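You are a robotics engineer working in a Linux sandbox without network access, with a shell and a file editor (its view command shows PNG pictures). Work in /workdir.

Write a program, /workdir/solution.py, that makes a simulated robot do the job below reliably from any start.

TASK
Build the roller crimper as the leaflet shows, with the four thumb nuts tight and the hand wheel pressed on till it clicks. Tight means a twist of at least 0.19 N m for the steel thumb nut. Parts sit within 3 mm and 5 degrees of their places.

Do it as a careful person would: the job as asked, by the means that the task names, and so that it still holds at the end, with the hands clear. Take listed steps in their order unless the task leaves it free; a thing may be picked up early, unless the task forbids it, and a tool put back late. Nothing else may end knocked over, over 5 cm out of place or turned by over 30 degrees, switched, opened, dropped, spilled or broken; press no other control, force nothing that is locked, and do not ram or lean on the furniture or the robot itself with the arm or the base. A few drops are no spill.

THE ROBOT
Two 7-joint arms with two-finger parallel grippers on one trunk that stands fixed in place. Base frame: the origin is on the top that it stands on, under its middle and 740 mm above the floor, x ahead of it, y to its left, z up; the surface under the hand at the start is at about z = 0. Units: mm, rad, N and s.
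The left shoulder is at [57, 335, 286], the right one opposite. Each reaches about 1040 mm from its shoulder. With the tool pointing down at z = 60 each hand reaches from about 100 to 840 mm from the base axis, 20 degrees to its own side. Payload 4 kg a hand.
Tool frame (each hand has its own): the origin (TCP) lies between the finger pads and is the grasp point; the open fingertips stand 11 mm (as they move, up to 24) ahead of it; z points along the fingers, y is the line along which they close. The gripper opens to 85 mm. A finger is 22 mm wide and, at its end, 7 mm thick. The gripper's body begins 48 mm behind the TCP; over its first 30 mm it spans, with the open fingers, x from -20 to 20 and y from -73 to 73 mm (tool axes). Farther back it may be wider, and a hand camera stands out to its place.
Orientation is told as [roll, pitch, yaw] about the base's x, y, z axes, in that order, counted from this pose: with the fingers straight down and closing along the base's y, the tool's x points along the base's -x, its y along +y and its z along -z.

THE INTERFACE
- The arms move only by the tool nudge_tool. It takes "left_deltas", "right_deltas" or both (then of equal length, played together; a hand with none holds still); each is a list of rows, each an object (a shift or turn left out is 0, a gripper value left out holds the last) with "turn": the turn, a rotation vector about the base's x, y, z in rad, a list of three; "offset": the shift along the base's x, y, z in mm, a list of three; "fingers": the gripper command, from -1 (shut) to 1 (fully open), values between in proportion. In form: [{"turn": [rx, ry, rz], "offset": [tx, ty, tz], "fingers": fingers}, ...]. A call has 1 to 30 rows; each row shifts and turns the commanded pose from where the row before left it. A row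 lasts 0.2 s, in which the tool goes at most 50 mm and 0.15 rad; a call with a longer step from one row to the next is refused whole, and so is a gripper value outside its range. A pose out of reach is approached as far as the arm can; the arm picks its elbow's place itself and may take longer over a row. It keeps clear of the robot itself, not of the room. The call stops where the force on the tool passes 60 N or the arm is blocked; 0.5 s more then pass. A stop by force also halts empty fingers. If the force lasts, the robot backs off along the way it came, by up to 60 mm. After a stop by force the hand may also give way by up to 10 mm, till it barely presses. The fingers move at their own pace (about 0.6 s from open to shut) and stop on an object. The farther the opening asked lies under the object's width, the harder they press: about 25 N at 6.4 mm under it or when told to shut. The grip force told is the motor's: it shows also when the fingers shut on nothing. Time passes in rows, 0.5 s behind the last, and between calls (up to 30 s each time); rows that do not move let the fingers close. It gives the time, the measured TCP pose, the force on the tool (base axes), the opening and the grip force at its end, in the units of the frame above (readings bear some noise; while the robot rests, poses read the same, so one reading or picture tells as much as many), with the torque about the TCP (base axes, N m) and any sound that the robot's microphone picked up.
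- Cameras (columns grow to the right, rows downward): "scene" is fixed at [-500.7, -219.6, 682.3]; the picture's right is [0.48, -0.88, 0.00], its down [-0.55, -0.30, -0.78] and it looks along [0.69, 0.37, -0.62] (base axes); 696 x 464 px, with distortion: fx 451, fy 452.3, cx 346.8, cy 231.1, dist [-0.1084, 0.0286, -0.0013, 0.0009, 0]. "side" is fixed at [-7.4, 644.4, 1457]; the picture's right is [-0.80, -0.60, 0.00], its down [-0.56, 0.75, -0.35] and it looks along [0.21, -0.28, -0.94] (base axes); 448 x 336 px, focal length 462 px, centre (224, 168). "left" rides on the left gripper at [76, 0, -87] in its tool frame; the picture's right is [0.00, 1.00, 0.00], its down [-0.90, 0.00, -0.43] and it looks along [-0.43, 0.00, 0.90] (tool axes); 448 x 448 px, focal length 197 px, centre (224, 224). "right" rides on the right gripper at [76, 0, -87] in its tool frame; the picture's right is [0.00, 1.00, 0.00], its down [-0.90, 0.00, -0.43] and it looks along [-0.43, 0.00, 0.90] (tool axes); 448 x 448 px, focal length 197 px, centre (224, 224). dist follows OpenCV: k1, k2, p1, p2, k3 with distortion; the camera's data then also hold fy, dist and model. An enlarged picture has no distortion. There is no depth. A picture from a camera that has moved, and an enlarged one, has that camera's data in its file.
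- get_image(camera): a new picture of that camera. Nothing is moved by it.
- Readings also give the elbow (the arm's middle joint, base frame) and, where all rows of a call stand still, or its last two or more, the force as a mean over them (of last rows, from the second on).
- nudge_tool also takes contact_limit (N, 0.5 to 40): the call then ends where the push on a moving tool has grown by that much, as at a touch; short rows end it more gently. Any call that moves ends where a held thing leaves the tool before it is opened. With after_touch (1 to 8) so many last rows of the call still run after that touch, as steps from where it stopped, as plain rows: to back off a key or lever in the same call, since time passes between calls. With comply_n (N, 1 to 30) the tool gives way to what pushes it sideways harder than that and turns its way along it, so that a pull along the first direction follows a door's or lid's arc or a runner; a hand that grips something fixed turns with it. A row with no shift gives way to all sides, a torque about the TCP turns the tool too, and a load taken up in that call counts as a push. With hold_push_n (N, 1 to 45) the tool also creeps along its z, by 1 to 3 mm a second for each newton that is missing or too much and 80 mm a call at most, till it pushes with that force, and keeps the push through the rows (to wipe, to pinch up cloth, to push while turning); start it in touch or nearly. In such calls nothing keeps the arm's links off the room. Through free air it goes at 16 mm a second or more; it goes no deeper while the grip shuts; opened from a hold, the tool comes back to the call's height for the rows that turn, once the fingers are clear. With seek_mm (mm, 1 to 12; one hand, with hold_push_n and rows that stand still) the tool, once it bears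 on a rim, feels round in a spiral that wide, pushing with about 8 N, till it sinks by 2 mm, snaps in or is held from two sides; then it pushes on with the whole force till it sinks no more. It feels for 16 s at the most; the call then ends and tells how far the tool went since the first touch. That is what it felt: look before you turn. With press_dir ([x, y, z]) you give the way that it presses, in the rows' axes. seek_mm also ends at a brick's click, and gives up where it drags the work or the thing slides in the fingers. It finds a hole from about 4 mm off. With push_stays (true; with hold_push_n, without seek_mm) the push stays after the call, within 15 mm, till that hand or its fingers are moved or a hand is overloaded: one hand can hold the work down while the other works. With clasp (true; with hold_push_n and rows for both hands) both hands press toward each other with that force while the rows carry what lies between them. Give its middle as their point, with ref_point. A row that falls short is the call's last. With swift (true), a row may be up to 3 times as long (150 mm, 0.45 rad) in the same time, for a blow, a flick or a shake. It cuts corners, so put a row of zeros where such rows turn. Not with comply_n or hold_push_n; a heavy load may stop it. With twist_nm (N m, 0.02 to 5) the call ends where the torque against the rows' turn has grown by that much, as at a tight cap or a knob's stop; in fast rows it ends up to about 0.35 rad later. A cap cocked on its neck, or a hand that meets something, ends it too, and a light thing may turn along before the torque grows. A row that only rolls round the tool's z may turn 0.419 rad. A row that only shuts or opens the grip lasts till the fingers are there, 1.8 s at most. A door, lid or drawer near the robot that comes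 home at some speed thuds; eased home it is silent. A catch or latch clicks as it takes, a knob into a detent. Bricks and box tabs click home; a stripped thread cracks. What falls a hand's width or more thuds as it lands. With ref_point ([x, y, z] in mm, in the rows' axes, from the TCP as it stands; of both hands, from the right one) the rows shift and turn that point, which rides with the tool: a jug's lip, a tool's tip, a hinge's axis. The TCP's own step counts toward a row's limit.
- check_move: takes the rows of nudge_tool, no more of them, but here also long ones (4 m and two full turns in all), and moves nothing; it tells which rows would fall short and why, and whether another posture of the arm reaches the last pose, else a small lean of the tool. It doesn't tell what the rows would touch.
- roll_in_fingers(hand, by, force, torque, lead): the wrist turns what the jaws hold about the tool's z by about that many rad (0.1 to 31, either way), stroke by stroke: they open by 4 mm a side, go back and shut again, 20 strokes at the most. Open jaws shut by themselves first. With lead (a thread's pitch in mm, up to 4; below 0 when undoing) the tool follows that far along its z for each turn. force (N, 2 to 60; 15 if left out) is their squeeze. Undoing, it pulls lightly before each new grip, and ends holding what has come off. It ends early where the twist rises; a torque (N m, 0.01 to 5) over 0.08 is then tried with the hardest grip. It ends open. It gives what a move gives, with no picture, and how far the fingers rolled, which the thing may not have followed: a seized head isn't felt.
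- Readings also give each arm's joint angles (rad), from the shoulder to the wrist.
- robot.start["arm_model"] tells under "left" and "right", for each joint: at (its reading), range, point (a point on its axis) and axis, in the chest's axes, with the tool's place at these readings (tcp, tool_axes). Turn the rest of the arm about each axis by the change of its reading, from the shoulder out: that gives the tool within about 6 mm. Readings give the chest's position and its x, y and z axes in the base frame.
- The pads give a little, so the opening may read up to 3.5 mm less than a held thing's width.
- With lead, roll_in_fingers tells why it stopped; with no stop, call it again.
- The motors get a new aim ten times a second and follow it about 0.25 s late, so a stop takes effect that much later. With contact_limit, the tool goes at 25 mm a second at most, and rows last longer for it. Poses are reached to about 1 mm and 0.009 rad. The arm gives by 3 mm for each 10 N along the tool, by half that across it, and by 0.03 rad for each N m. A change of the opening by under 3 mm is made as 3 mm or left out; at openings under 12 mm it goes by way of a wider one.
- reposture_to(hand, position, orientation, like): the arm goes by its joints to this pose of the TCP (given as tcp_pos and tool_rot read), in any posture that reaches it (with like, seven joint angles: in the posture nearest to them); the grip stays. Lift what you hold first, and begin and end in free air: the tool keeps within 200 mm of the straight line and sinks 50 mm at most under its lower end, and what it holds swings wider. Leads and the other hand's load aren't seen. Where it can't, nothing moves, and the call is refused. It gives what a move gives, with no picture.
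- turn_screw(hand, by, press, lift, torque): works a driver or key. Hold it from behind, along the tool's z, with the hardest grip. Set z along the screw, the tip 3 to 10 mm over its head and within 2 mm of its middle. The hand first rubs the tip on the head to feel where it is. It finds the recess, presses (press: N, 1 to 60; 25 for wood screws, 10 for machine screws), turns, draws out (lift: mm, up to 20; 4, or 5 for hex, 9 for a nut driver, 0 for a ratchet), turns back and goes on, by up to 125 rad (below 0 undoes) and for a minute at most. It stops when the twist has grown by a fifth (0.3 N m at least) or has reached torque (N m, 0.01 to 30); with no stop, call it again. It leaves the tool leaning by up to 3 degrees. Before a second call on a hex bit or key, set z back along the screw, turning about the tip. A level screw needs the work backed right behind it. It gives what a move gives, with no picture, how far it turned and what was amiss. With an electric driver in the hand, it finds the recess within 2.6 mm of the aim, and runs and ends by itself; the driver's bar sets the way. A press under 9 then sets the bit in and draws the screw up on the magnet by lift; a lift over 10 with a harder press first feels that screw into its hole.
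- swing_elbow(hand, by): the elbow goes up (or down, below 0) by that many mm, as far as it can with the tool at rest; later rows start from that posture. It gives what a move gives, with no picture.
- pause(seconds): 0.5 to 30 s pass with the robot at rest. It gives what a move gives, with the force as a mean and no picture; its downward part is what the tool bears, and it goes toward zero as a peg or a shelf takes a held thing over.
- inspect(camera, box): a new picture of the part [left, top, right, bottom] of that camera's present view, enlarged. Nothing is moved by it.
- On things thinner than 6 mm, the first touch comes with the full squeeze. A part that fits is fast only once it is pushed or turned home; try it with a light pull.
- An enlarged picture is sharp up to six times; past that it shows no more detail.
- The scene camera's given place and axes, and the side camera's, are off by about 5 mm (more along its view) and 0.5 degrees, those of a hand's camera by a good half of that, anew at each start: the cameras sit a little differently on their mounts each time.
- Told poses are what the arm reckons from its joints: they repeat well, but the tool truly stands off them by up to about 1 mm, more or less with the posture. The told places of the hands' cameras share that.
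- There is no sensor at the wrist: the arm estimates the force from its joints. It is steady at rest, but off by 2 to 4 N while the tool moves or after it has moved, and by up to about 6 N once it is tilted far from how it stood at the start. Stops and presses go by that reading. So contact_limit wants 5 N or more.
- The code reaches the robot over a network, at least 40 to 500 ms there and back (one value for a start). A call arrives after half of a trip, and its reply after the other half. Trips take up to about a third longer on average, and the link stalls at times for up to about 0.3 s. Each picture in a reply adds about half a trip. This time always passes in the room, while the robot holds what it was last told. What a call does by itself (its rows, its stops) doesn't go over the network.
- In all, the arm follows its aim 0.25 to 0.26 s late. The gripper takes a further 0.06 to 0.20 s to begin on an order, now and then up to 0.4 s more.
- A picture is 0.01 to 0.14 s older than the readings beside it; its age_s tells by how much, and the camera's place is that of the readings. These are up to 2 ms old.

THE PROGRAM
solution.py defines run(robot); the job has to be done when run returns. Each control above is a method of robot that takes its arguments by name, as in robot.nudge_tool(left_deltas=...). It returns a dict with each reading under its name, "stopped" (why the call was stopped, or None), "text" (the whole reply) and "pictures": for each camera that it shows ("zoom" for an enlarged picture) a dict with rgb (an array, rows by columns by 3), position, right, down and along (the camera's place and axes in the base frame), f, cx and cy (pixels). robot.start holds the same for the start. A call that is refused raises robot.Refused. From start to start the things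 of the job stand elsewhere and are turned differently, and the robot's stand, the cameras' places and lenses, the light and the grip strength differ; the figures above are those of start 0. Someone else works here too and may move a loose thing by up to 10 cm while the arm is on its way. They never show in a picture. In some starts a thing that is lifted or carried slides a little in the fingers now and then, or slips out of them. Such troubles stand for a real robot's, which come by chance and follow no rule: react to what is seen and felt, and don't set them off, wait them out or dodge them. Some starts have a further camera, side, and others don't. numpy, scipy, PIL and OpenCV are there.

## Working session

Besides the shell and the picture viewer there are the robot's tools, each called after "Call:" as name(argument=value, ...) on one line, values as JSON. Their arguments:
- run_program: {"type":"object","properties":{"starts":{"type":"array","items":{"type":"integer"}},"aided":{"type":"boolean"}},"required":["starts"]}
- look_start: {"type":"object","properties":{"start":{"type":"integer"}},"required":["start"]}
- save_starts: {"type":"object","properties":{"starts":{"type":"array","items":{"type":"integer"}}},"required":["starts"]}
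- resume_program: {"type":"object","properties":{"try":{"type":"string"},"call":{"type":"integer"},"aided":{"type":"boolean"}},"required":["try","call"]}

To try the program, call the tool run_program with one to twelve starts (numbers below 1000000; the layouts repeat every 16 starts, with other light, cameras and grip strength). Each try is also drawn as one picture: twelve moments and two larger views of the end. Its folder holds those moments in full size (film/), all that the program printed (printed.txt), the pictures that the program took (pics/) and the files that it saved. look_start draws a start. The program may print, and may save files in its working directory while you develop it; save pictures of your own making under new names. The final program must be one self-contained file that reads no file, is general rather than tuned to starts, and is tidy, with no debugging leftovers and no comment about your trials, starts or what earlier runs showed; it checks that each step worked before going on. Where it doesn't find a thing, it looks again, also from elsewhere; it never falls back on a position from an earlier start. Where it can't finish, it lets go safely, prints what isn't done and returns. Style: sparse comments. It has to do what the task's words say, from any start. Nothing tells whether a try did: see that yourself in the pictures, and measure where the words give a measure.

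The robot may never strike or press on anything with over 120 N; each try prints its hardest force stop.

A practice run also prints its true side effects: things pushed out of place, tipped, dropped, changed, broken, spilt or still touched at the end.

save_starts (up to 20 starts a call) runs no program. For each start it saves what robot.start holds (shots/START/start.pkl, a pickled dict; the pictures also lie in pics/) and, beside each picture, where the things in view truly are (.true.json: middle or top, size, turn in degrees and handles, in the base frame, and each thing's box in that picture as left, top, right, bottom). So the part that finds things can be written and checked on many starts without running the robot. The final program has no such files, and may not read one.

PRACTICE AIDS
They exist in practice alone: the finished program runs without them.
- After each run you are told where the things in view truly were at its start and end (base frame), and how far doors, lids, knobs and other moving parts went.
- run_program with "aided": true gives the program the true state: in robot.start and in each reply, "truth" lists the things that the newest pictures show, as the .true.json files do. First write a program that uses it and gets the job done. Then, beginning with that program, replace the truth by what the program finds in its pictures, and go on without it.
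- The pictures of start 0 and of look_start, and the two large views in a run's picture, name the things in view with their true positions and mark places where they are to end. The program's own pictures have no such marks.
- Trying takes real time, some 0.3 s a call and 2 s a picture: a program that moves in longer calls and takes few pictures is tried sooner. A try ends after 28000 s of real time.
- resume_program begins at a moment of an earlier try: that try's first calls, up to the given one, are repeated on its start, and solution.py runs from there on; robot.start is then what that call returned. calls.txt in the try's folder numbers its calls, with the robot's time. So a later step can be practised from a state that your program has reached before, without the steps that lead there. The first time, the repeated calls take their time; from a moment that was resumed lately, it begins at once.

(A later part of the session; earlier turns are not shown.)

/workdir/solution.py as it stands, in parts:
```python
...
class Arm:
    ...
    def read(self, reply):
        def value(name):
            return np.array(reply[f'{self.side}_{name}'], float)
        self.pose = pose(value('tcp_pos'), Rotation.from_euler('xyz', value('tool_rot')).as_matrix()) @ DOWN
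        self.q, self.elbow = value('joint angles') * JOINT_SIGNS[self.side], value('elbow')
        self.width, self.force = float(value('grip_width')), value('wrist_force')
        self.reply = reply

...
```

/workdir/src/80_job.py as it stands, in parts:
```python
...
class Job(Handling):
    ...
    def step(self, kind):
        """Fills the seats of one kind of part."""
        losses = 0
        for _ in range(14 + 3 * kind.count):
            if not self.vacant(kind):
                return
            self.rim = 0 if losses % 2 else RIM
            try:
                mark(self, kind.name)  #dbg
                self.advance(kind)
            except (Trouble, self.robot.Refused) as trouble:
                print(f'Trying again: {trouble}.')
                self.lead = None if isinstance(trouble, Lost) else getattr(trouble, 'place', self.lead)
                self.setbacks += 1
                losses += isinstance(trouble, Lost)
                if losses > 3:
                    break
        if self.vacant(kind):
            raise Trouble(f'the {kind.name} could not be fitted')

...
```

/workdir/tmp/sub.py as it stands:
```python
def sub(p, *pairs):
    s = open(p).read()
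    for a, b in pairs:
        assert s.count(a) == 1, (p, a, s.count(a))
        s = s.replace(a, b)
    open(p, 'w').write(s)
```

Call:
resume_program(try="060_start239", call=55)

```text
start 239: the program ran to its end; ended at 1932 s after 565 calls; force stops 0; side effects: none; picture: runs/061_start239/film.png
truly, at the start (base frame, mm): lower bearing block middle [424.0, -125.0, 13.0], turned -82.0 degrees; lower bearing block middle [633.0, -90.0, 13.0], turned -93.0 degrees; plain roller middle [333.0, 334.0, 23.0], turned -91.0 degrees; double bearing block middle [516.0, -120.0, 15.0], turned 53.0 degrees; double bearing block middle [221.0, 154.0, 15.0], turned 2.0 degrees; drive roller middle [449.0, 439.0, 23.0], turned -89.0 degrees; bearing cap middle [431.0, -43.0, 14.0], turned -44.0 degrees; bearing cap middle [374.0, -303.0, 14.0], turned -104.0 degrees; spring bush middle [273.0, -33.0, 8.0], turned 166.0 degrees; spring bush middle [449.0, -202.0, 8.0], turned 74.0 degrees; spring bush middle [488.0, -29.0, 8.0], turned 165.0 degrees; spring bush middle [491.0, 77.0, 8.0], turned 159.0 degrees; feed table middle [380.0, 506.0, 20.0], turned 3.0 degrees; depth stop middle [473.0, 572.0, 26.0], turned 6.0 degrees; steel thumb nut middle [272.0, -167.0, 7.0], turned 37.0 degrees; steel thumb nut middle [138.0, 107.0, 7.0], turned -8.0 degrees
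truly, at the end (base frame, mm): lower bearing block middle [368.0, 28.0, 23.0], turned -90.0 degrees; lower bearing block middle [368.0, 273.0, 23.0], turned 90.0 degrees; plain roller middle [367.0, 150.0, 36.0], turned 0.0 degrees; double bearing block middle [367.0, 273.0, 51.0], turned 90.0 degrees; double bearing block middle [367.0, 28.0, 51.0], turned -90.0 degrees; drive roller middle [368.0, 141.0, 66.0], turned -180.0 degrees; bearing cap middle [368.0, 28.0, 80.0], turned -90.0 degrees; bearing cap middle [368.0, 273.0, 80.0], turned -90.0 degrees; spring bush middle [393.0, 272.0, 102.0], turned -144.0 degrees; spring bush middle [343.0, 272.0, 102.0], turned 125.0 degrees; spring bush middle [393.0, 28.0, 102.0], turned 173.0 degrees; spring bush middle [342.0, 29.0, 102.0], turned 168.0 degrees; feed table middle [314.0, 150.0, 30.0], turned -90.0 degrees; depth stop middle [413.0, 150.0, 36.0], turned -90.0 degrees; steel thumb nut middle [392.0, 272.0, 117.0], turned 59.0 degrees; steel thumb nut middle [342.0, 272.0, 117.0], turned -43.0 degrees
Trying again: the lower bearing block could not be picked up where it lay.
Trying again: the double bearing block slipped out of the fingers.
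Trying again: the double bearing block slipped out of the fingers.
Trying again: the bearing cap slipped out of the fingers.
DONE
```

```bash
cd /workdir && cut -c1-210 runs/061_start239/log.txt | sed -n 1,36p; echo; cut -c1-200 runs/060_start242/log.txt | grep -n -E "^plan|Trying|STOP.*left the|set down|pass on|shut" | head -30
```

```text
## lower bearing block call 55 t 116.0
   overview 0 [[693.0, -122.0]]
   overview 1 [[693.0, -122.0]]
   overview 2 [[693.0, -122.0]]
   wide 3 [ 693.27 -122.31   13.  ] 0.99
   wide 4 [ 693.27 -122.31   13.  ] 1.68
   wide 5 [ 693.27 -122.31   13.  ] 2.56
   examine 6 lower bearing block 0.4 [0.54 0.17 0.17] [ 686.83 -122.17   15.89] [0.1  0.05 0.99] askew
   examine 7 lower bearing block 0.4 [0.54 0.17 0.17] [ 686.83 -122.17   15.89] [0.1  0.05 0.99] askew
   examine 8 lower bearing block 0.4 [0.54 0.17 0.17] [ 686.83 -122.17   15.89] [0.1  0.05 0.99] askew
   wide 9 [ 686.83 -122.17   19.  ] 0.86
   wide 10 [ 686.83 -122.17    3.  ] 1.29
   wide 11 [ 686.83 -122.17    3.  ] 2.27
   examine 12 lower bearing block 0.76 [0.96 0.19 0.19] [ 688.03 -120.06   13.49] [ 0. -0.  1.] 
   examine 13 lower bearing block 0.76 [0.96 0.19 0.19] [ 688.03 -120.06   13.49] [ 0. -0.  1.] 
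   examine 14 lower bearing block 0.76 [0.96 0.19 0.19] [ 688.03 -120.06   13.49] [ 0. -0.  1.] 
plan lower bearing block right [ 688. -120.   13.] 23.08 0.58 41.63210540790253 drag False [30.  9. 26.]
   fitted 15 0.98 0.56 [ 0.35  1.27 -0.  ]
   shut 170.9 err [0. 0. 0.] [-0. -0.  0.] z 43.2 F [-0.1 -0.9  3.3] w 19.5  
   dragged [-40.   0.   4.] 173.7 err [0. 0. 0.] [ 0. -0.  0.] z 43.9 F [-1.2 -0.6 -0.5] w 19.5  
Trying again: the lower bearing block could not be picked up where it lay.
## lower bearing block call 88 t 176.2
   overview 16 [[656.0, -118.0]]
   wide 17 [ 655.86 -117.74   13.  ] -0.0
   wide 18 [ 655.86 -117.74   13.  ] 0.98
   wide 19 [ 655.86 -117.74   13.  ] 1.97
   examine 20 lower bearing block 0.76 [0.86 0.45 0.45] [ 649.37 -117.11   13.84] [0. 0. 1.] 
   examine 21 lower bearing block 0.76 [0.86 0.45 0.45] [ 649.37 -117.11   13.84] [0. 0. 1.] 
   examine 22 lower bearing block 0.76 [0.86 0.45 0.45] [ 649.37 -117.11   13.84] [0. 0. 1.] 
plan lower bearing block right [ 649. -117.   14.] 16.05 0.4 85 lift False [ 0.  1. 20.]
   fitted 23 0.71 [] [-0.68 -0.13 -0.  ]
   shut 211.2 err [-0.2  0.5 -0.6] [3. 2. 4.] z 33.0 F [-1.7  0.5  0.3] w 70.0  
pass on [228.55  18.69  13.  ] [0. 0. 1.]
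   STOP 228.5 err [0. 0. 0.] [-0.  0. -0.] z 33.2 F [-1.   0.1  0.7] w 70.0 stopped in row 9 (right hand): the force on the tool changed by as much as was asked; the commanded pose now l 
   set down 1.0 228.5 err [0. 0. 0.] [-0.  0. -0.] z 33.2 F [-1.   0.1  0.7] w 70.0 stopped in row 9 (right hand): the force on the tool changed by as much as was asked; the commanded pose now l 
## lower bearing block call 112 t 231.0

6:plan lower bearing block left [180. -87.  13.] 0.35 0.0 40.0 lift True [ 0.  0. 25.]
8:   shut 81.1 err [-0.5 -0.2  0.5] [ 0. -4.  1.] z 38.2 F [ 0.  -1.4  1.1] w 17.9  
9:   STOP 88.1 err [0. 0. 0.] [-0. -0.  0.] z 189.2 F [-1.1 -0.6  0.3] w 0.0 stopped in row 22 (left hand): the held thing left the tool; the commanded pose is now the measured one ['heard: thud']
10:Trying again: the lower bearing block slipped out of the fingers.
18:plan lower bearing block left [367. 260.  23.] 9.17 0.3 84.0 lift False [ 0.  0. 19.]
20:   shut 115.4 err [-0.  -0.2  0.3] [-2. -7.  3.] z 42.5 F [ 0.1  0.1 -0.9] w 70.0  
21:pass on [222.49 -19.16  13.  ] [0. 0. 1.]
23:   set down -0.1 125.5 err [0. 0. 0.] [-0. -0. -0.] z 32.5 F [ 0.2 -0.5  0.9] w 70.0 stopped in row 10 (left hand): the force on the tool changed by as much as was asked; the commanded pose now l 
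25:plan lower bearing block right [222. -19.  13.] 0.29 0.0 40.0 lift True [ 0.  0. 25.]
27:   shut 141.0 err [0.2 0.6 0.5] [4. 0. 0.] z 38.2 F [ 1.4 -1.3  4.7] w 17.9  
28:   STOP 143.2 err [0. 0. 0.] [ 0. -0.  0.] z 120.8 F [ 1.6 -1.4 -0.7] w 0.0 stopped in row 4 (right hand): the held thing left the tool; the commanded pose is now the measured one 
29:Trying again: the lower bearing block slipped out of the fingers.
38:plan lower bearing block right [198. -14.   9.] 6.17 0.0 48.0 lift False [-0. 17.  0.]
40:   shut 167.1 err [-0.1  0.   0.7] [ 5. -2.  3.] z 26.7 F [ 0.7 -1.5  2.1] w 26.0  
41:   STOP 169.4 err [0. 0. 0.] [-0.  0.  0.] z 108.8 F [ 0.4 -2.   1.5] w 0.0 stopped in row 4 (right hand): the held thing left the tool; the commanded pose is now the measured one 
42:Trying again: the lower bearing block slipped out of the fingers.
51:plan lower bearing block right [207. -69.   9.] 2.2 0.75 85 turn True [ 0. 12.  8.]
53:   shut 192.4 err [0.6 1.7 1.2] [-1. -1.  4.] z 23.1 F [2.1 0.3 6.7] w 70.0  
54:pass on [222.84 155.84  13.  ] [0. 0. 1.]
55:   STOP 203.5 err [0. 0. 0.] [-0.  0. -0.] z 146.5 F [ 1.1 -1.4  2.1] w 0.0 stopped in row 28 (right hand): the held thing left the tool; the commanded pose is now the measured one 
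56:Trying again: the lower bearing block slipped out of the fingers.
66:plan lower bearing block right [375.  88.  19.] 5.53 0.6 74.0 turn True [  0. -13.   7.]
68:   shut 240.3 err [-0.4 -0.3 -0.1] [ 7.  3. -6.] z 31.6 F [1.7 0.7 1.1] w 70.0  
69:pass on [222.79 130.84  13.  ] [0. 0. 1.]
71:   set down 0.1 252.7 err [0. 0. 0.] [-0. -0. -0.] z 20.7 F [3.5 1.1 5.4] w 70.0 stopped in row 9 (right hand): the force on the tool changed by as much as was asked; the commanded pose now l 
73:plan lower bearing block right [223. 131.  13.] 0.24 0.0 40.0 lift True [ 0.  0. 25.]
75:   shut 267.7 err [ 0.1 -0.3  0.6] [ 0.  1. -3.] z 38.3 F [ 0.5 -2.1  1.1] w 17.9  
82:plan lower bearing block right [ 492. -188.   13.] 0.24 0.0 40.0 lift True [ 0.  0. 25.]
84:   shut 294.1 err [-0.2  0.1  0.6] [ 2. -4. -0.] z 38.3 F [ 0.3 -1.6  3.2] w 17.9  
91:plan plain roller right [293. 335.  23.] 1.08 0.1 52.6 lift True [-1.  0. 17.]
```

```bash
cd /workdir && python3 - <<'EOF'
exec(open('tmp/sub.py').read())
sub('src/80_job.py',("range(14 + 3 * kind.count)","range(24 + 3 * kind.count)"))
EOF
./final.sh && python3 tmp/undef.py && awk 'length>120' solution.py; cp solution.py tmp/final_c.py; ./build.sh tmp/dbg.py tmp/x5.py
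```

```text
2208 solution.py
undefined {}
unused {'run': 2198, '_': 499}
2301 solution.py
```

Call:
run_program(starts=[243,244,245,246,247,248,249,250,251,252,253,254])

```text
start 243: the program ran to its end; ended at 2745 s after 906 calls; force stops 0; side effects: none; picture: runs/062_start243/film.png
truly, at the start (base frame, mm): lower bearing block middle [163.0, -280.0, 13.0], turned 25.0 degrees; lower bearing block middle [113.0, -30.0, 13.0], turned -93.0 degrees; plain roller middle [266.0, 344.0, 23.0], turned -98.0 degrees; double bearing block middle [105.0, 144.0, 15.0], turned -138.0 degrees; double bearing block middle [386.0, -286.0, 15.0], turned -32.0 degrees; drive roller middle [318.0, 417.0, 23.0], turned -93.0 degrees; bearing cap middle [133.0, -181.0, 14.0], turned -69.0 degrees; bearing cap middle [544.0, -116.0, 14.0], turned -123.0 degrees; spring bush middle [291.0, -79.0, 8.0], turned 105.0 degrees; spring bush middle [245.0, -69.0, 8.0], turned -33.0 degrees; spring bush middle [60.0, -260.0, 8.0], turned -76.0 degrees; spring bush middle [460.0, -164.0, 8.0], turned 16.0 degrees; feed table middle [211.0, 633.0, 20.0], turned -177.0 degrees; depth stop middle [113.0, 496.0, 26.0], turned -2.0 degrees; steel thumb nut middle [36.0, -177.0, 7.0], turned 112.0 degrees; steel thumb nut middle [342.0, -65.0, 7.0], turned -98.0 degrees
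truly, at the end (base frame, mm): lower bearing block middle [268.0, 273.0, 23.0], turned -90.0 degrees; lower bearing block middle [267.0, 27.0, 23.0], turned -90.0 degrees; plain roller middle [267.0, 150.0, 36.0], turned 180.0 degrees; double bearing block middle [268.0, 273.0, 51.0], turned -90.0 degrees; double bearing block middle [267.0, 27.0, 51.0], turned -90.0 degrees; drive roller middle [267.0, 140.0, 66.0], turned 180.0 degrees; bearing cap middle [268.0, 272.0, 80.0], turned -91.0 degrees; bearing cap middle [267.0, 28.0, 80.0], turned -91.0 degrees; spring bush middle [292.0, 28.0, 102.0], turned 113.0 degrees; spring bush middle [243.0, 272.0, 102.0], turned -3.0 degrees; spring bush middle [292.0, 272.0, 102.0], turned -98.0 degrees; spring bush middle [242.0, 28.0, 102.0], turned 13.0 degrees; feed table middle [214.0, 151.0, 30.0], turned 90.0 degrees; depth stop middle [313.0, 149.0, 36.0], turned -90.0 degrees; steel thumb nut middle [293.0, 272.0, 117.0], turned -98.0 degrees; steel thumb nut middle [243.0, 272.0, 117.0], turned -97.0 degrees
Trying again: the lower bearing block slipped out of the fingers.
Trying again: the lower bearing block needs a new look.
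Trying again: the double bearing block slipped out of the fingers.
Trying again: the double bearing block slipped out of the fingers.
DONE

start 244: the program ran to its end; ended at 1692 s after 454 calls; force stops 0; side effects: none; picture: runs/062_start244/film.png
truly, at the start (base frame, mm): lower bearing block middle [132.0, -208.0, 13.0], turned -21.0 degrees; lower bearing block middle [196.0, 63.0, 13.0], turned 57.0 degrees; plain roller middle [377.0, 340.0, 23.0], turned -90.0 degrees; double bearing block middle [548.0, -314.0, 15.0], turned 39.0 degrees; double bearing block middle [582.0, -186.0, 15.0], turned -47.0 degrees; drive roller middle [422.0, 434.0, 23.0], turned -88.0 degrees; bearing cap middle [483.0, -231.0, 14.0], turned -178.0 degrees; bearing cap middle [189.0, -59.0, 14.0], turned 50.0 degrees; spring bush middle [496.0, 106.0, 8.0], turned -47.0 degrees; spring bush middle [345.0, -154.0, 8.0], turned 69.0 degrees; spring bush middle [165.0, -306.0, 8.0], turned -150.0 degrees; spring bush middle [299.0, -96.0, 8.0], turned 161.0 degrees; feed table middle [368.0, 492.0, 20.0], turned 0.0 degrees; depth stop middle [351.0, 598.0, 26.0], turned -18.0 degrees; steel thumb nut middle [376.0, -43.0, 7.0], turned -153.0 degrees; steel thumb nut middle [243.0, -147.0, 7.0], turned 136.0 degrees
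truly, at the end (base frame, mm): lower bearing block middle [366.0, 273.0, 23.0], turned 90.0 degrees; lower bearing block middle [368.0, 28.0, 23.0], turned -90.0 degrees; plain roller middle [367.0, 150.0, 36.0], turned -180.0 degrees; double bearing block middle [367.0, 273.0, 51.0], turned 90.0 degrees; double bearing block middle [368.0, 28.0, 51.0], turned -90.0 degrees; drive roller middle [367.0, 141.0, 66.0], turned 180.0 degrees; bearing cap middle [368.0, 28.0, 80.0], turned 90.0 degrees; bearing cap middle [367.0, 273.0, 80.0], turned 90.0 degrees; spring bush middle [392.0, 29.0, 102.0], turned -36.0 degrees; spring bush middle [392.0, 272.0, 102.0], turned 119.0 degrees; spring bush middle [342.0, 272.0, 102.0], turned -162.0 degrees; spring bush middle [343.0, 28.0, 102.0], turned 170.0 degrees; feed table middle [313.0, 151.0, 30.0], turned -90.0 degrees; depth stop middle [412.0, 150.0, 36.0], turned -90.0 degrees; steel thumb nut middle [342.0, 272.0, 117.0], turned -148.0 degrees; steel thumb nut middle [342.0, 28.0, 117.0], turned 143.0 degrees
Trying again: the spring bush could not be picked up where it lay.
DONE

start 245: the program ran to its end; ended at 1669 s after 466 calls; force stops 0; side effects: none; picture: runs/062_start245/film.png
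truly, at the start (base frame, mm): lower bearing block middle [379.0, -390.0, 13.0], turned 11.0 degrees; lower bearing block middle [334.0, -283.0, 13.0], turned 160.0 degrees; plain roller middle [372.0, 334.0, 23.0], turned -93.0 degrees; double bearing block middle [206.0, -332.0, 15.0], turned -83.0 degrees; double bearing block middle [514.0, -276.0, 15.0], turned 68.0 degrees; drive roller middle [364.0, 437.0, 23.0], turned -91.0 degrees; bearing cap middle [212.0, -92.0, 14.0], turned -96.0 degrees; bearing cap middle [637.0, -128.0, 14.0], turned -29.0 degrees; spring bush middle [487.0, 93.0, 8.0], turned 14.0 degrees; spring bush middle [426.0, -98.0, 8.0], turned -167.0 degrees; spring bush middle [461.0, -72.0, 8.0], turned 76.0 degrees; spring bush middle [248.0, -226.0, 8.0], turned 108.0 degrees; feed table middle [368.0, 492.0, 20.0], turned 0.0 degrees; depth stop middle [392.0, 624.0, 26.0], turned 114.0 degrees; steel thumb nut middle [240.0, 54.0, 7.0], turned 174.0 degrees; steel thumb nut middle [370.0, -149.0, 7.0], turned 148.0 degrees
truly, at the end (base frame, mm): lower bearing block middle [368.0, 28.0, 23.0], turned 90.0 degrees; lower bearing block middle [367.0, 273.0, 23.0], turned -90.0 degrees; plain roller middle [368.0, 150.0, 36.0], turned -180.0 degrees; double bearing block middle [368.0, 273.0, 51.0], turned -90.0 degrees; double bearing block middle [368.0, 28.0, 51.0], turned 90.0 degrees; drive roller middle [368.0, 140.0, 66.0], turned 180.0 degrees; bearing cap middle [368.0, 272.0, 80.0], turned -90.0 degrees; bearing cap middle [368.0, 28.0, 80.0], turned 90.0 degrees; spring bush middle [342.0, 28.0, 102.0], turned 25.0 degrees; spring bush middle [392.0, 272.0, 102.0], turned -135.0 degrees; spring bush middle [342.0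, 272.0, 102.0], turned 106.0 degrees; spring bush middle [393.0, 29.0, 102.0], turned 138.0 degrees; feed table middle [313.0, 150.0, 30.0], turned -90.0 degrees; depth stop middle [413.0, 150.0, 36.0], turned -90.0 degrees; steel thumb nut middle [392.0, 272.0, 117.0], turned -172.0 degrees; steel thumb nut middle [392.0, 28.0, 117.0], turned 132.0 degrees
Trying again: the thumb nut slipped out of the fingers.
DONE

start 246: the program ran to its end; ended at 1779 s after 477 calls; force stops 0; side effects: none; picture: runs/062_start246/film.png
truly, at the start (base frame, mm): lower bearing block middle [92.0, 139.0, 13.0], turned -82.0 degrees; lower bearing block middle [185.0, 238.0, 13.0], turned 39.0 degrees; plain roller middle [479.0, 305.0, 23.0], turned -137.0 degrees; double bearing block middle [106.0, -172.0, 15.0], turned 96.0 degrees; double bearing block middle [158.0, -44.0, 15.0], turned 130.0 degrees; drive roller middle [597.0, 274.0, 23.0], turned -139.0 degrees; bearing cap middle [-118.0, -45.0, 14.0], turned 31.0 degrees; bearing cap middle [301.0, -257.0, 14.0], turned 67.0 degrees; spring bush middle [275.0, -31.0, 8.0], turned -99.0 degrees; spring bush middle [252.0, -288.0, 8.0], turned -41.0 degrees; spring bush middle [255.0, -199.0, 8.0], turned -140.0 degrees; spring bush middle [372.0, -19.0, 8.0], turned -81.0 degrees; feed table middle [591.0, 371.0, 20.0], turned -42.0 degrees; depth stop middle [724.0, 399.0, 26.0], turned -107.0 degrees; steel thumb nut middle [4.0, 173.0, 7.0], turned 156.0 degrees; steel thumb nut middle [83.0, -92.0, 7.0], turned -174.0 degrees
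truly, at the end (base frame, mm): lower bearing block middle [279.0, 43.0, 23.0], turned 45.0 degrees; lower bearing block middle [452.0, 216.0, 23.0], turned -135.0 degrees; plain roller middle [366.0, 129.0, 36.0], turned -45.0 degrees; double bearing block middle [452.0, 216.0, 51.0], turned 45.0 degrees; double bearing block middle [280.0, 42.0, 51.0], turned -135.0 degrees; drive roller middle [359.0, 121.0, 66.0], turned 135.0 degrees; bearing cap middle [452.0, 215.0, 80.0], turned -135.0 degrees; bearing cap middle [280.0, 42.0, 80.0], turned 45.0 degrees; spring bush middle [435.0, 233.0, 102.0], turned -53.0 degrees; spring bush middle [297.0, 25.0, 102.0], turned -16.0 degrees; spring bush middle [262.0, 60.0, 102.0], turned -117.0 degrees; spring bush middle [470.0, 197.0, 102.0], turned -36.0 degrees; feed table middle [327.0, 167.0, 30.0], turned 45.0 degrees; depth stop middle [398.0, 97.0, 36.0], turned -135.0 degrees; steel thumb nut middle [262.0, 60.0, 117.0], turned 12.0 degrees; steel thumb nut middle [297.0, 25.0, 117.0], turned 124.0 degrees
Trying again: the thumb nut could not be picked up where it lay.
DONE

start 247: the program ran to its end; ended at 1723 s after 476 calls; force stops 0; side effects: none; picture: runs/062_start247/film.png
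truly, at the start (base frame, mm): lower bearing block middle [219.0, 0.0, 13.0], turned -171.0 degrees; lower bearing block middle [132.0, 245.0, 13.0], turned 138.0 degrees; plain roller middle [309.0, 393.0, 23.0], turned -90.0 degrees; double bearing block middle [440.0, 149.0, 15.0], turned 151.0 degrees; double bearing block middle [4.0, -113.0, 15.0], turned -152.0 degrees; drive roller middle [366.0, 460.0, 23.0], turned -93.0 degrees; bearing cap middle [174.0, -328.0, 14.0], turned -142.0 degrees; bearing cap middle [227.0, -96.0, 14.0], turned -19.0 degrees; spring bush middle [531.0, -59.0, 8.0], turned 161.0 degrees; spring bush middle [434.0, 346.0, 8.0], turned -32.0 degrees; spring bush middle [372.0, -72.0, 8.0], turned 175.0 degrees; spring bush middle [475.0, -80.0, 8.0], turned -10.0 degrees; feed table middle [343.0, 540.0, 20.0], turned -13.0 degrees; depth stop middle [336.0, 650.0, 26.0], turned -148.0 degrees; steel thumb nut middle [438.0, 73.0, 7.0], turned 95.0 degrees; steel thumb nut middle [234.0, -370.0, 7.0], turned 69.0 degrees
truly, at the end (base frame, mm): lower bearing block middle [318.0, 77.0, 23.0], turned -90.0 degrees; lower bearing block middle [318.0, 323.0, 23.0], turned 90.0 degrees; plain roller middle [318.0, 200.0, 36.0], turned -180.0 degrees; double bearing block middle [319.0, 77.0, 51.0], turned 90.0 degrees; double bearing block middle [318.0, 323.0, 51.0], turned -90.0 degrees; drive roller middle [318.0, 190.0, 66.0], turned -180.0 degrees; bearing cap middle [317.0, 322.0, 80.0], turned -90.0 degrees; bearing cap middle [318.0, 78.0, 80.0], turned 90.0 degrees; spring bush middle [293.0, 322.0, 102.0], turned -128.0 degrees; spring bush middle [293.0, 78.0, 102.0], turned -80.0 degrees; spring bush middle [343.0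, 78.0, 102.0], turned -176.0 degrees; spring bush middle [343.0, 322.0, 102.0], turned 40.0 degrees; feed table middle [264.0, 200.0, 30.0], turned -90.0 degrees; depth stop middle [363.0, 200.0, 36.0], turned 90.0 degrees; steel thumb nut middle [343.0, 78.0, 117.0], turned 80.0 degrees; steel thumb nut middle [343.0, 322.0, 117.0], turned 157.0 degrees
Trying again: the depth stop slipped out of the fingers.
DONE

start 248: the program ran to its end; ended at 2814 s after 837 calls; force stops 0; side effects: none; picture: runs/062_start248/film.png
truly, at the start (base frame, mm): lower bearing block middle [82.0, -123.0, 13.0], turned -118.0 degrees; lower bearing block middle [340.0, -191.0, 13.0], turned 153.0 degrees; plain roller middle [209.0, 98.0, 23.0], turned -83.0 degrees; double bearing block middle [156.0, -601.0, 15.0], turned -85.0 degrees; double bearing block middle [318.0, -322.0, 15.0], turned -133.0 degrees; drive roller middle [261.0, 190.0, 23.0], turned -93.0 degrees; bearing cap middle [428.0, -576.0, 14.0], turned -82.0 degrees; bearing cap middle [326.0, -508.0, 14.0], turned 31.0 degrees; spring bush middle [388.0, -345.0, 8.0], turned -14.0 degrees; spring bush middle [97.0, -534.0, 8.0], turned -24.0 degrees; spring bush middle [-66.0, -371.0, 8.0], turned -91.0 degrees; spring bush middle [358.0, -427.0, 8.0], turned 16.0 degrees; feed table middle [224.0, 258.0, 20.0], turned -179.0 degrees; depth stop middle [201.0, 392.0, 26.0], turned -178.0 degrees; steel thumb nut middle [160.0, -421.0, 7.0], turned -138.0 degrees; steel thumb nut middle [96.0, -247.0, 7.0], turned -127.0 degrees
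truly, at the end (base frame, mm): lower bearing block middle [217.0, -222.0, 23.0], turned -90.0 degrees; lower bearing block middle [217.0, 23.0, 23.0], turned -90.0 degrees; plain roller middle [217.0, -100.0, 36.0], turned 0.0 degrees; double bearing block middle [218.0, -222.0, 51.0], turned -90.0 degrees; double bearing block middle [217.0, 23.0, 51.0], turned -90.0 degrees; drive roller middle [218.0, -109.0, 66.0], turned -180.0 degrees; bearing cap middle [218.0, -222.0, 80.0], turned 90.0 degrees; bearing cap middle [218.0, 23.0, 80.0], turned 90.0 degrees; spring bush middle [243.0, 22.0, 102.0], turned -24.0 degrees; spring bush middle [242.0, -222.0, 102.0], turned 87.0 degrees; spring bush middle [193.0, -221.0, 102.0], turned 78.0 degrees; spring bush middle [193.0, 23.0, 102.0], turned 105.0 degrees; feed table middle [163.0, -100.0, 30.0], turned -90.0 degrees; depth stop middle [262.0, -99.0, 36.0], turned 90.0 degrees; steel thumb nut middle [242.0, -222.0, 117.0], turned 127.0 degrees; steel thumb nut middle [243.0, 22.0, 117.0], turned 81.0 degrees
Trying again: a thumb nut does not come tight.
Trying again: a thumb nut does not come tight.
Trying again: a thumb nut does not come tight.
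Trying again: a thumb nut does not come tight.
DONE

start 249: the program ran to its end; ended at 1696 s after 454 calls; force stops 0; side effects: none; picture: runs/062_start249/film.png
truly, at the start (base frame, mm): lower bearing block middle [297.0, -382.0, 13.0], turned -154.0 degrees; lower bearing block middle [445.0, -266.0, 13.0], turned -140.0 degrees; plain roller middle [288.0, 351.0, 23.0], turned -94.0 degrees; double bearing block middle [219.0, 12.0, 15.0], turned -104.0 degrees; double bearing block middle [484.0, 77.0, 15.0], turned 164.0 degrees; drive roller middle [388.0, 421.0, 23.0], turned -90.0 degrees; bearing cap middle [192.0, -219.0, 14.0], turned -8.0 degrees; bearing cap middle [313.0, -169.0, 14.0], turned 117.0 degrees; spring bush middle [341.0, -100.0, 8.0], turned 47.0 degrees; spring bush middle [291.0, -78.0, 8.0], turned -3.0 degrees; spring bush middle [627.0, -204.0, 8.0], turned -126.0 degrees; spring bush middle [388.0, -344.0, 8.0], turned -166.0 degrees; feed table middle [495.0, 480.0, 20.0], turned -4.0 degrees; depth stop middle [522.0, 601.0, 26.0], turned 6.0 degrees; steel thumb nut middle [164.0, -322.0, 7.0], turned 81.0 degrees; steel thumb nut middle [336.0, -39.0, 7.0], turned 159.0 degrees
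truly, at the end (base frame, mm): lower bearing block middle [367.0, 273.0, 23.0], turned -90.0 degrees; lower bearing block middle [368.0, 28.0, 23.0], turned -90.0 degrees; plain roller middle [367.0, 150.0, 36.0], turned -180.0 degrees; double bearing block middle [367.0, 273.0, 51.0], turned -90.0 degrees; double bearing block middle [367.0, 27.0, 51.0], turned 90.0 degrees; drive roller middle [367.0, 139.0, 66.0], turned 180.0 degrees; bearing cap middle [367.0, 272.0, 80.0], turned 90.0 degrees; bearing cap middle [367.0, 29.0, 80.0], turned 90.0 degrees; spring bush middle [342.0, 28.0, 102.0], turned 59.0 degrees; spring bush middle [392.0, 272.0, 102.0], turned 48.0 degrees; spring bush middle [392.0, 28.0, 102.0], turned 145.0 degrees; spring bush middle [342.0, 272.0, 102.0], turned -114.0 degrees; feed table middle [313.0, 150.0, 30.0], turned -90.0 degrees; depth stop middle [413.0, 150.0, 36.0], turned -90.0 degrees; steel thumb nut middle [392.0, 28.0, 117.0], turned 2.0 degrees; steel thumb nut middle [342.0, 272.0, 117.0], turned 160.0 degrees
Trying again: the spring bush could not be picked up where it lay.
DONE

start 250: the program ran to its end; ended at 1703 s after 476 calls; force stops 0; side effects: none; picture: runs/062_start250/film.png
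truly, at the start (base frame, mm): lower bearing block middle [185.0, 181.0, 13.0], turned 119.0 degrees; lower bearing block middle [404.0, -240.0, 13.0], turned 18.0 degrees; plain roller middle [350.0, 344.0, 23.0], turned -82.0 degrees; double bearing block middle [68.0, -112.0, 15.0], turned -109.0 degrees; double bearing block middle [606.0, -113.0, 15.0], turned -105.0 degrees; drive roller middle [416.0, 428.0, 23.0], turned -95.0 degrees; bearing cap middle [428.0, -125.0, 14.0], turned 177.0 degrees; bearing cap middle [472.0, -11.0, 14.0], turned -11.0 degrees; spring bush middle [451.0, -235.0, 8.0], turned -1.0 degrees; spring bush middle [229.0, -288.0, 8.0], turned 97.0 degrees; spring bush middle [502.0, -289.0, 8.0], turned -161.0 degrees; spring bush middle [366.0, -52.0, 8.0], turned -102.0 degrees; feed table middle [280.0, 514.0, 20.0], turned -14.0 degrees; depth stop middle [200.0, 624.0, 26.0], turned -6.0 degrees; steel thumb nut middle [563.0, -171.0, 7.0], turned 88.0 degrees; steel thumb nut middle [238.0, -32.0, 7.0], turned 151.0 degrees
truly, at the end (base frame, mm): lower bearing block middle [368.0, 27.0, 23.0], turned 90.0 degrees; lower bearing block middle [368.0, 273.0, 23.0], turned 90.0 degrees; plain roller middle [368.0, 150.0, 36.0], turned -180.0 degrees; double bearing block middle [367.0, 273.0, 51.0], turned -90.0 degrees; double bearing block middle [368.0, 27.0, 51.0], turned 90.0 degrees; drive roller middle [368.0, 140.0, 66.0], turned -180.0 degrees; bearing cap middle [368.0, 272.0, 80.0], turned -90.0 degrees; bearing cap middle [369.0, 28.0, 80.0], turned -90.0 degrees; spring bush middle [343.0, 28.0, 102.0], turned -109.0 degrees; spring bush middle [393.0, 28.0, 102.0], turned -69.0 degrees; feed table middle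 [314.0, 149.0, 30.0], turned -90.0 degrees; depth stop middle [413.0, 150.0, 36.0], turned -90.0 degrees; steel thumb nut middle [343.0, 28.0, 117.0], turned 111.0 degrees; steel thumb nut middle [393.0, 28.0, 117.0], turned 162.0 degrees; hand wheel middle [369.0, -7.0, 66.0], turned 180.0 degrees; crimper base plate middle [368.0, 150.0, 61.0], turned -90.0 degrees
Trying again: the spring bush could not be picked up where it lay.
DONE

start 251: the program ran to its end; ended at 2043 s after 471 calls; force stops 0; side effects: none; picture: runs/062_start251/film.png
truly, at the start (base frame, mm): lower bearing block middle [146.0, 205.0, 13.0], turned 41.0 degrees; lower bearing block middle [334.0, 19.0, 13.0], turned 83.0 degrees; plain roller middle [302.0, 389.0, 23.0], turned -84.0 degrees; double bearing block middle [237.0, -34.0, 15.0], turned 158.0 degrees; double bearing block middle [121.0, 111.0, 15.0], turned -79.0 degrees; drive roller middle [286.0, 466.0, 23.0], turned -87.0 degrees; bearing cap middle [232.0, -141.0, 14.0], turned 59.0 degrees; bearing cap middle [439.0, -236.0, 14.0], turned 158.0 degrees; spring bush middle [451.0, 233.0, 8.0], turned -18.0 degrees; spring bush middle [442.0, 62.0, 8.0], turned 31.0 degrees; spring bush middle [491.0, -273.0, 8.0], turned 129.0 degrees; spring bush middle [445.0, -20.0, 8.0], turned -84.0 degrees; feed table middle [337.0, 577.0, 20.0], turned -158.0 degrees; depth stop middle [278.0, 731.0, 26.0], turned 176.0 degrees; steel thumb nut middle [207.0, -252.0, 7.0], turned 136.0 degrees; steel thumb nut middle [66.0, -188.0, 7.0], turned -60.0 degrees
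truly, at the end (base frame, mm): lower bearing block middle [317.0, 78.0, 23.0], turned 90.0 degrees; lower bearing block middle [318.0, 323.0, 23.0], turned 90.0 degrees; plain roller middle [317.0, 200.0, 36.0], turned 180.0 degrees; double bearing block middle [317.0, 78.0, 51.0], turned 90.0 degrees; double bearing block middle [317.0, 323.0, 51.0], turned -90.0 degrees; drive roller middle [317.0, 191.0, 66.0], turned -180.0 degrees; bearing cap middle [318.0, 78.0, 80.0], turned 90.0 degrees; bearing cap middle [317.0, 322.0, 80.0], turned -90.0 degrees; spring bush middle [293.0, 322.0, 102.0], turned 51.0 degrees; spring bush middle [342.0, 79.0, 102.0], turned 40.0 degrees; spring bush middle [293.0, 79.0, 102.0], turned 179.0 degrees; spring bush middle [342.0, 322.0, 102.0], turned -64.0 degrees; feed table middle [263.0, 201.0, 30.0], turned 90.0 degrees; depth stop middle [363.0, 200.0, 36.0], turned 90.0 degrees; steel thumb nut middle [342.0, 322.0, 117.0], turned 166.0 degrees; steel thumb nut middle [292.0, 322.0, 117.0], turned -122.0 degrees
Trying again: the spring bush could not be picked up where it lay.
DONE

start 252: the program ran to its end; ended at 1880 s after 465 calls; force stops 0; side effects: none; picture: runs/062_start252/film.png
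truly, at the start (base frame, mm): lower bearing block middle [178.0, 109.0, 13.0], turned 24.0 degrees; lower bearing block middle [469.0, -39.0, 13.0], turned 65.0 degrees; plain roller middle [384.0, 353.0, 23.0], turned -92.0 degrees; double bearing block middle [462.0, -99.0, 15.0], turned -72.0 degrees; double bearing block middle [106.0, -133.0, 15.0], turned 77.0 degrees; drive roller middle [358.0, 405.0, 23.0], turned -90.0 degrees; bearing cap middle [607.0, -235.0, 14.0], turned 93.0 degrees; bearing cap middle [253.0, -207.0, 14.0], turned 140.0 degrees; spring bush middle [361.0, -196.0, 8.0], turned -178.0 degrees; spring bush middle [315.0, -321.0, 8.0], turned -160.0 degrees; spring bush middle [205.0, -283.0, 8.0], turned -130.0 degrees; spring bush middle [272.0, -53.0, 8.0], turned 156.0 degrees; feed table middle [450.0, 501.0, 20.0], turned 14.0 degrees; depth stop middle [261.0, 595.0, 26.0], turned -10.0 degrees; steel thumb nut middle [262.0, -296.0, 7.0], turned -124.0 degrees; steel thumb nut middle [198.0, 3.0, 7.0], turned -11.0 degrees
truly, at the end (base frame, mm): lower bearing block middle [368.0, 28.0, 23.0], turned -90.0 degrees; lower bearing block middle [368.0, 273.0, 23.0], turned 90.0 degrees; plain roller middle [368.0, 150.0, 36.0], turned -180.0 degrees; double bearing block middle [368.0, 28.0, 51.0], turned -90.0 degrees; double bearing block middle [368.0, 273.0, 51.0], turned 90.0 degrees; drive roller middle [368.0, 140.0, 66.0], turned 180.0 degrees; bearing cap middle [367.0, 28.0, 80.0], turned 89.0 degrees; bearing cap middle [367.0, 272.0, 80.0], turned -90.0 degrees; spring bush middle [393.0, 272.0, 102.0], turned -121.0 degrees; spring bush middle [393.0, 28.0, 102.0], turned -130.0 degrees; spring bush middle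 [343.0, 272.0, 102.0], turned -120.0 degrees; spring bush middle [343.0, 29.0, 102.0], turned -173.0 degrees; feed table middle [314.0, 151.0, 30.0], turned -90.0 degrees; depth stop middle [413.0, 150.0, 36.0], turned -90.0 degrees; steel thumb nut middle [343.0, 28.0, 117.0], turned -123.0 degrees; steel thumb nut middle [343.0, 272.0, 117.0], turned -52.0 degrees
Trying again: the spring bush could not be picked up where it lay.
DONE

start 253: the program ran to its end; ended at 2383 s after 605 calls; force stops 0; side effects: none; picture: runs/062_start253/film.png
truly, at the start (base frame, mm): lower bearing block middle [165.0, 293.0, 13.0], turned 150.0 degrees; lower bearing block middle [233.0, 5.0, 13.0], turned -114.0 degrees; plain roller middle [333.0, 414.0, 23.0], turned -90.0 degrees; double bearing block middle [247.0, -178.0, 15.0], turned -146.0 degrees; double bearing block middle [181.0, 91.0, 15.0], turned -116.0 degrees; drive roller middle [249.0, 491.0, 23.0], turned -97.0 degrees; bearing cap middle [15.0, -109.0, 14.0], turned 58.0 degrees; bearing cap middle [95.0, -145.0, 14.0], turned -43.0 degrees; spring bush middle [367.0, -91.0, 8.0], turned 33.0 degrees; spring bush middle [353.0, -47.0, 8.0], turned -68.0 degrees; spring bush middle [421.0, 54.0, 8.0], turned 144.0 degrees; spring bush middle [382.0, -299.0, 8.0], turned 34.0 degrees; feed table middle [175.0, 572.0, 20.0], turned 178.0 degrees; depth stop middle [440.0, 626.0, 26.0], turned 161.0 degrees; steel thumb nut middle [414.0, -226.0, 7.0], turned -179.0 degrees; steel thumb nut middle [360.0, 1.0, 7.0], turned 117.0 degrees
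truly, at the end (base frame, mm): lower bearing block middle [317.0, 323.0, 23.0], turned -90.0 degrees; lower bearing block middle [318.0, 78.0, 23.0], turned -90.0 degrees; plain roller middle [318.0, 201.0, 36.0], turned -180.0 degrees; double bearing block middle [317.0, 78.0, 51.0], turned -90.0 degrees; double bearing block middle [317.0, 323.0, 51.0], turned -90.0 degrees; drive roller middle [317.0, 191.0, 66.0], turned -180.0 degrees; bearing cap middle [317.0, 78.0, 80.0], turned 90.0 degrees; bearing cap middle [317.0, 322.0, 80.0], turned -90.0 degrees; spring bush middle [342.0, 323.0, 102.0], turned -117.0 degrees; spring bush middle [343.0, 78.0, 102.0], turned -58.0 degrees; spring bush middle [292.0, 78.0, 102.0], turned 154.0 degrees; spring bush middle [292.0, 322.0, 102.0], turned 103.0 degrees; feed table middle [263.0, 201.0, 30.0], turned 90.0 degrees; depth stop middle [363.0, 200.0, 36.0], turned 90.0 degrees; steel thumb nut middle [342.0, 322.0, 117.0], turned -151.0 degrees; steel thumb nut middle [342.0, 78.0, 117.0], turned 104.0 degrees
Trying again: the bearing cap could not be picked up where it lay.
Trying again: the spring bush slipped out of the fingers.
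Trying again: the thumb nut slipped out of the fingers.
DONE

start 254: the program ran to its end; ended at 2126 s after 644 calls; force stops 0; side effects: none; picture: runs/062_start254/film.png
truly, at the start (base frame, mm): lower bearing block middle [478.0, -264.0, 13.0], turned 94.0 degrees; lower bearing block middle [240.0, 184.0, 13.0], turned 102.0 degrees; plain roller middle [362.0, 361.0, 23.0], turned -91.0 degrees; double bearing block middle [399.0, -373.0, 15.0], turned 138.0 degrees; double bearing block middle [430.0, -200.0, 15.0], turned -81.0 degrees; drive roller middle [397.0, 425.0, 23.0], turned -88.0 degrees; bearing cap middle [533.0, -182.0, 14.0], turned -141.0 degrees; bearing cap middle [80.0, -220.0, 14.0], turned -2.0 degrees; spring bush middle [490.0, -91.0, 8.0], turned 90.0 degrees; spring bush middle [194.0, 119.0, 8.0], turned -30.0 degrees; spring bush middle [484.0, 222.0, 8.0], turned -18.0 degrees; spring bush middle [373.0, -112.0, 8.0], turned 121.0 degrees; feed table middle [394.0, 504.0, 20.0], turned -2.0 degrees; depth stop middle [219.0, 583.0, 26.0], turned 72.0 degrees; steel thumb nut middle [367.0, -38.0, 7.0], turned 104.0 degrees; steel thumb nut middle [316.0, -113.0, 7.0], turned 41.0 degrees
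truly, at the end (base frame, mm): lower bearing block middle [369.0, 27.0, 23.0], turned 90.0 degrees; lower bearing block middle [368.0, 273.0, 23.0], turned 90.0 degrees; plain roller middle [368.0, 150.0, 36.0], turned -180.0 degrees; double bearing block middle [368.0, 273.0, 51.0], turned 90.0 degrees; double bearing block middle [369.0, 27.0, 51.0], turned -90.0 degrees; drive roller middle [368.0, 141.0, 66.0], turned -180.0 degrees; bearing cap middle [368.0, 28.0, 80.0], turned -90.0 degrees; bearing cap middle [367.0, 272.0, 80.0], turned 90.0 degrees; spring bush middle [393.0, 28.0, 102.0], turned 164.0 degrees; spring bush middle [342.0, 272.0, 102.0], turned -40.0 degrees; spring bush middle [343.0, 28.0, 102.0], turned 151.0 degrees; feed table middle [314.0, 150.0, 30.0], turned -90.0 degrees; depth stop middle [413.0, 150.0, 36.0], turned -90.0 degrees; steel thumb nut middle [342.0, 272.0, 117.0], turned 129.0 degrees; steel thumb nut middle [392.0, 272.0, 117.0], turned 68.0 degrees; steel thumb nut middle [343.0, 28.0, 117.0], turned -107.0 degrees
Trying again: the spring bush slipped out of the fingers.
Trying again: the thumb nut slipped out of the fingers.
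Trying again: the hand wheel could not be picked up where it lay.
DONE
```

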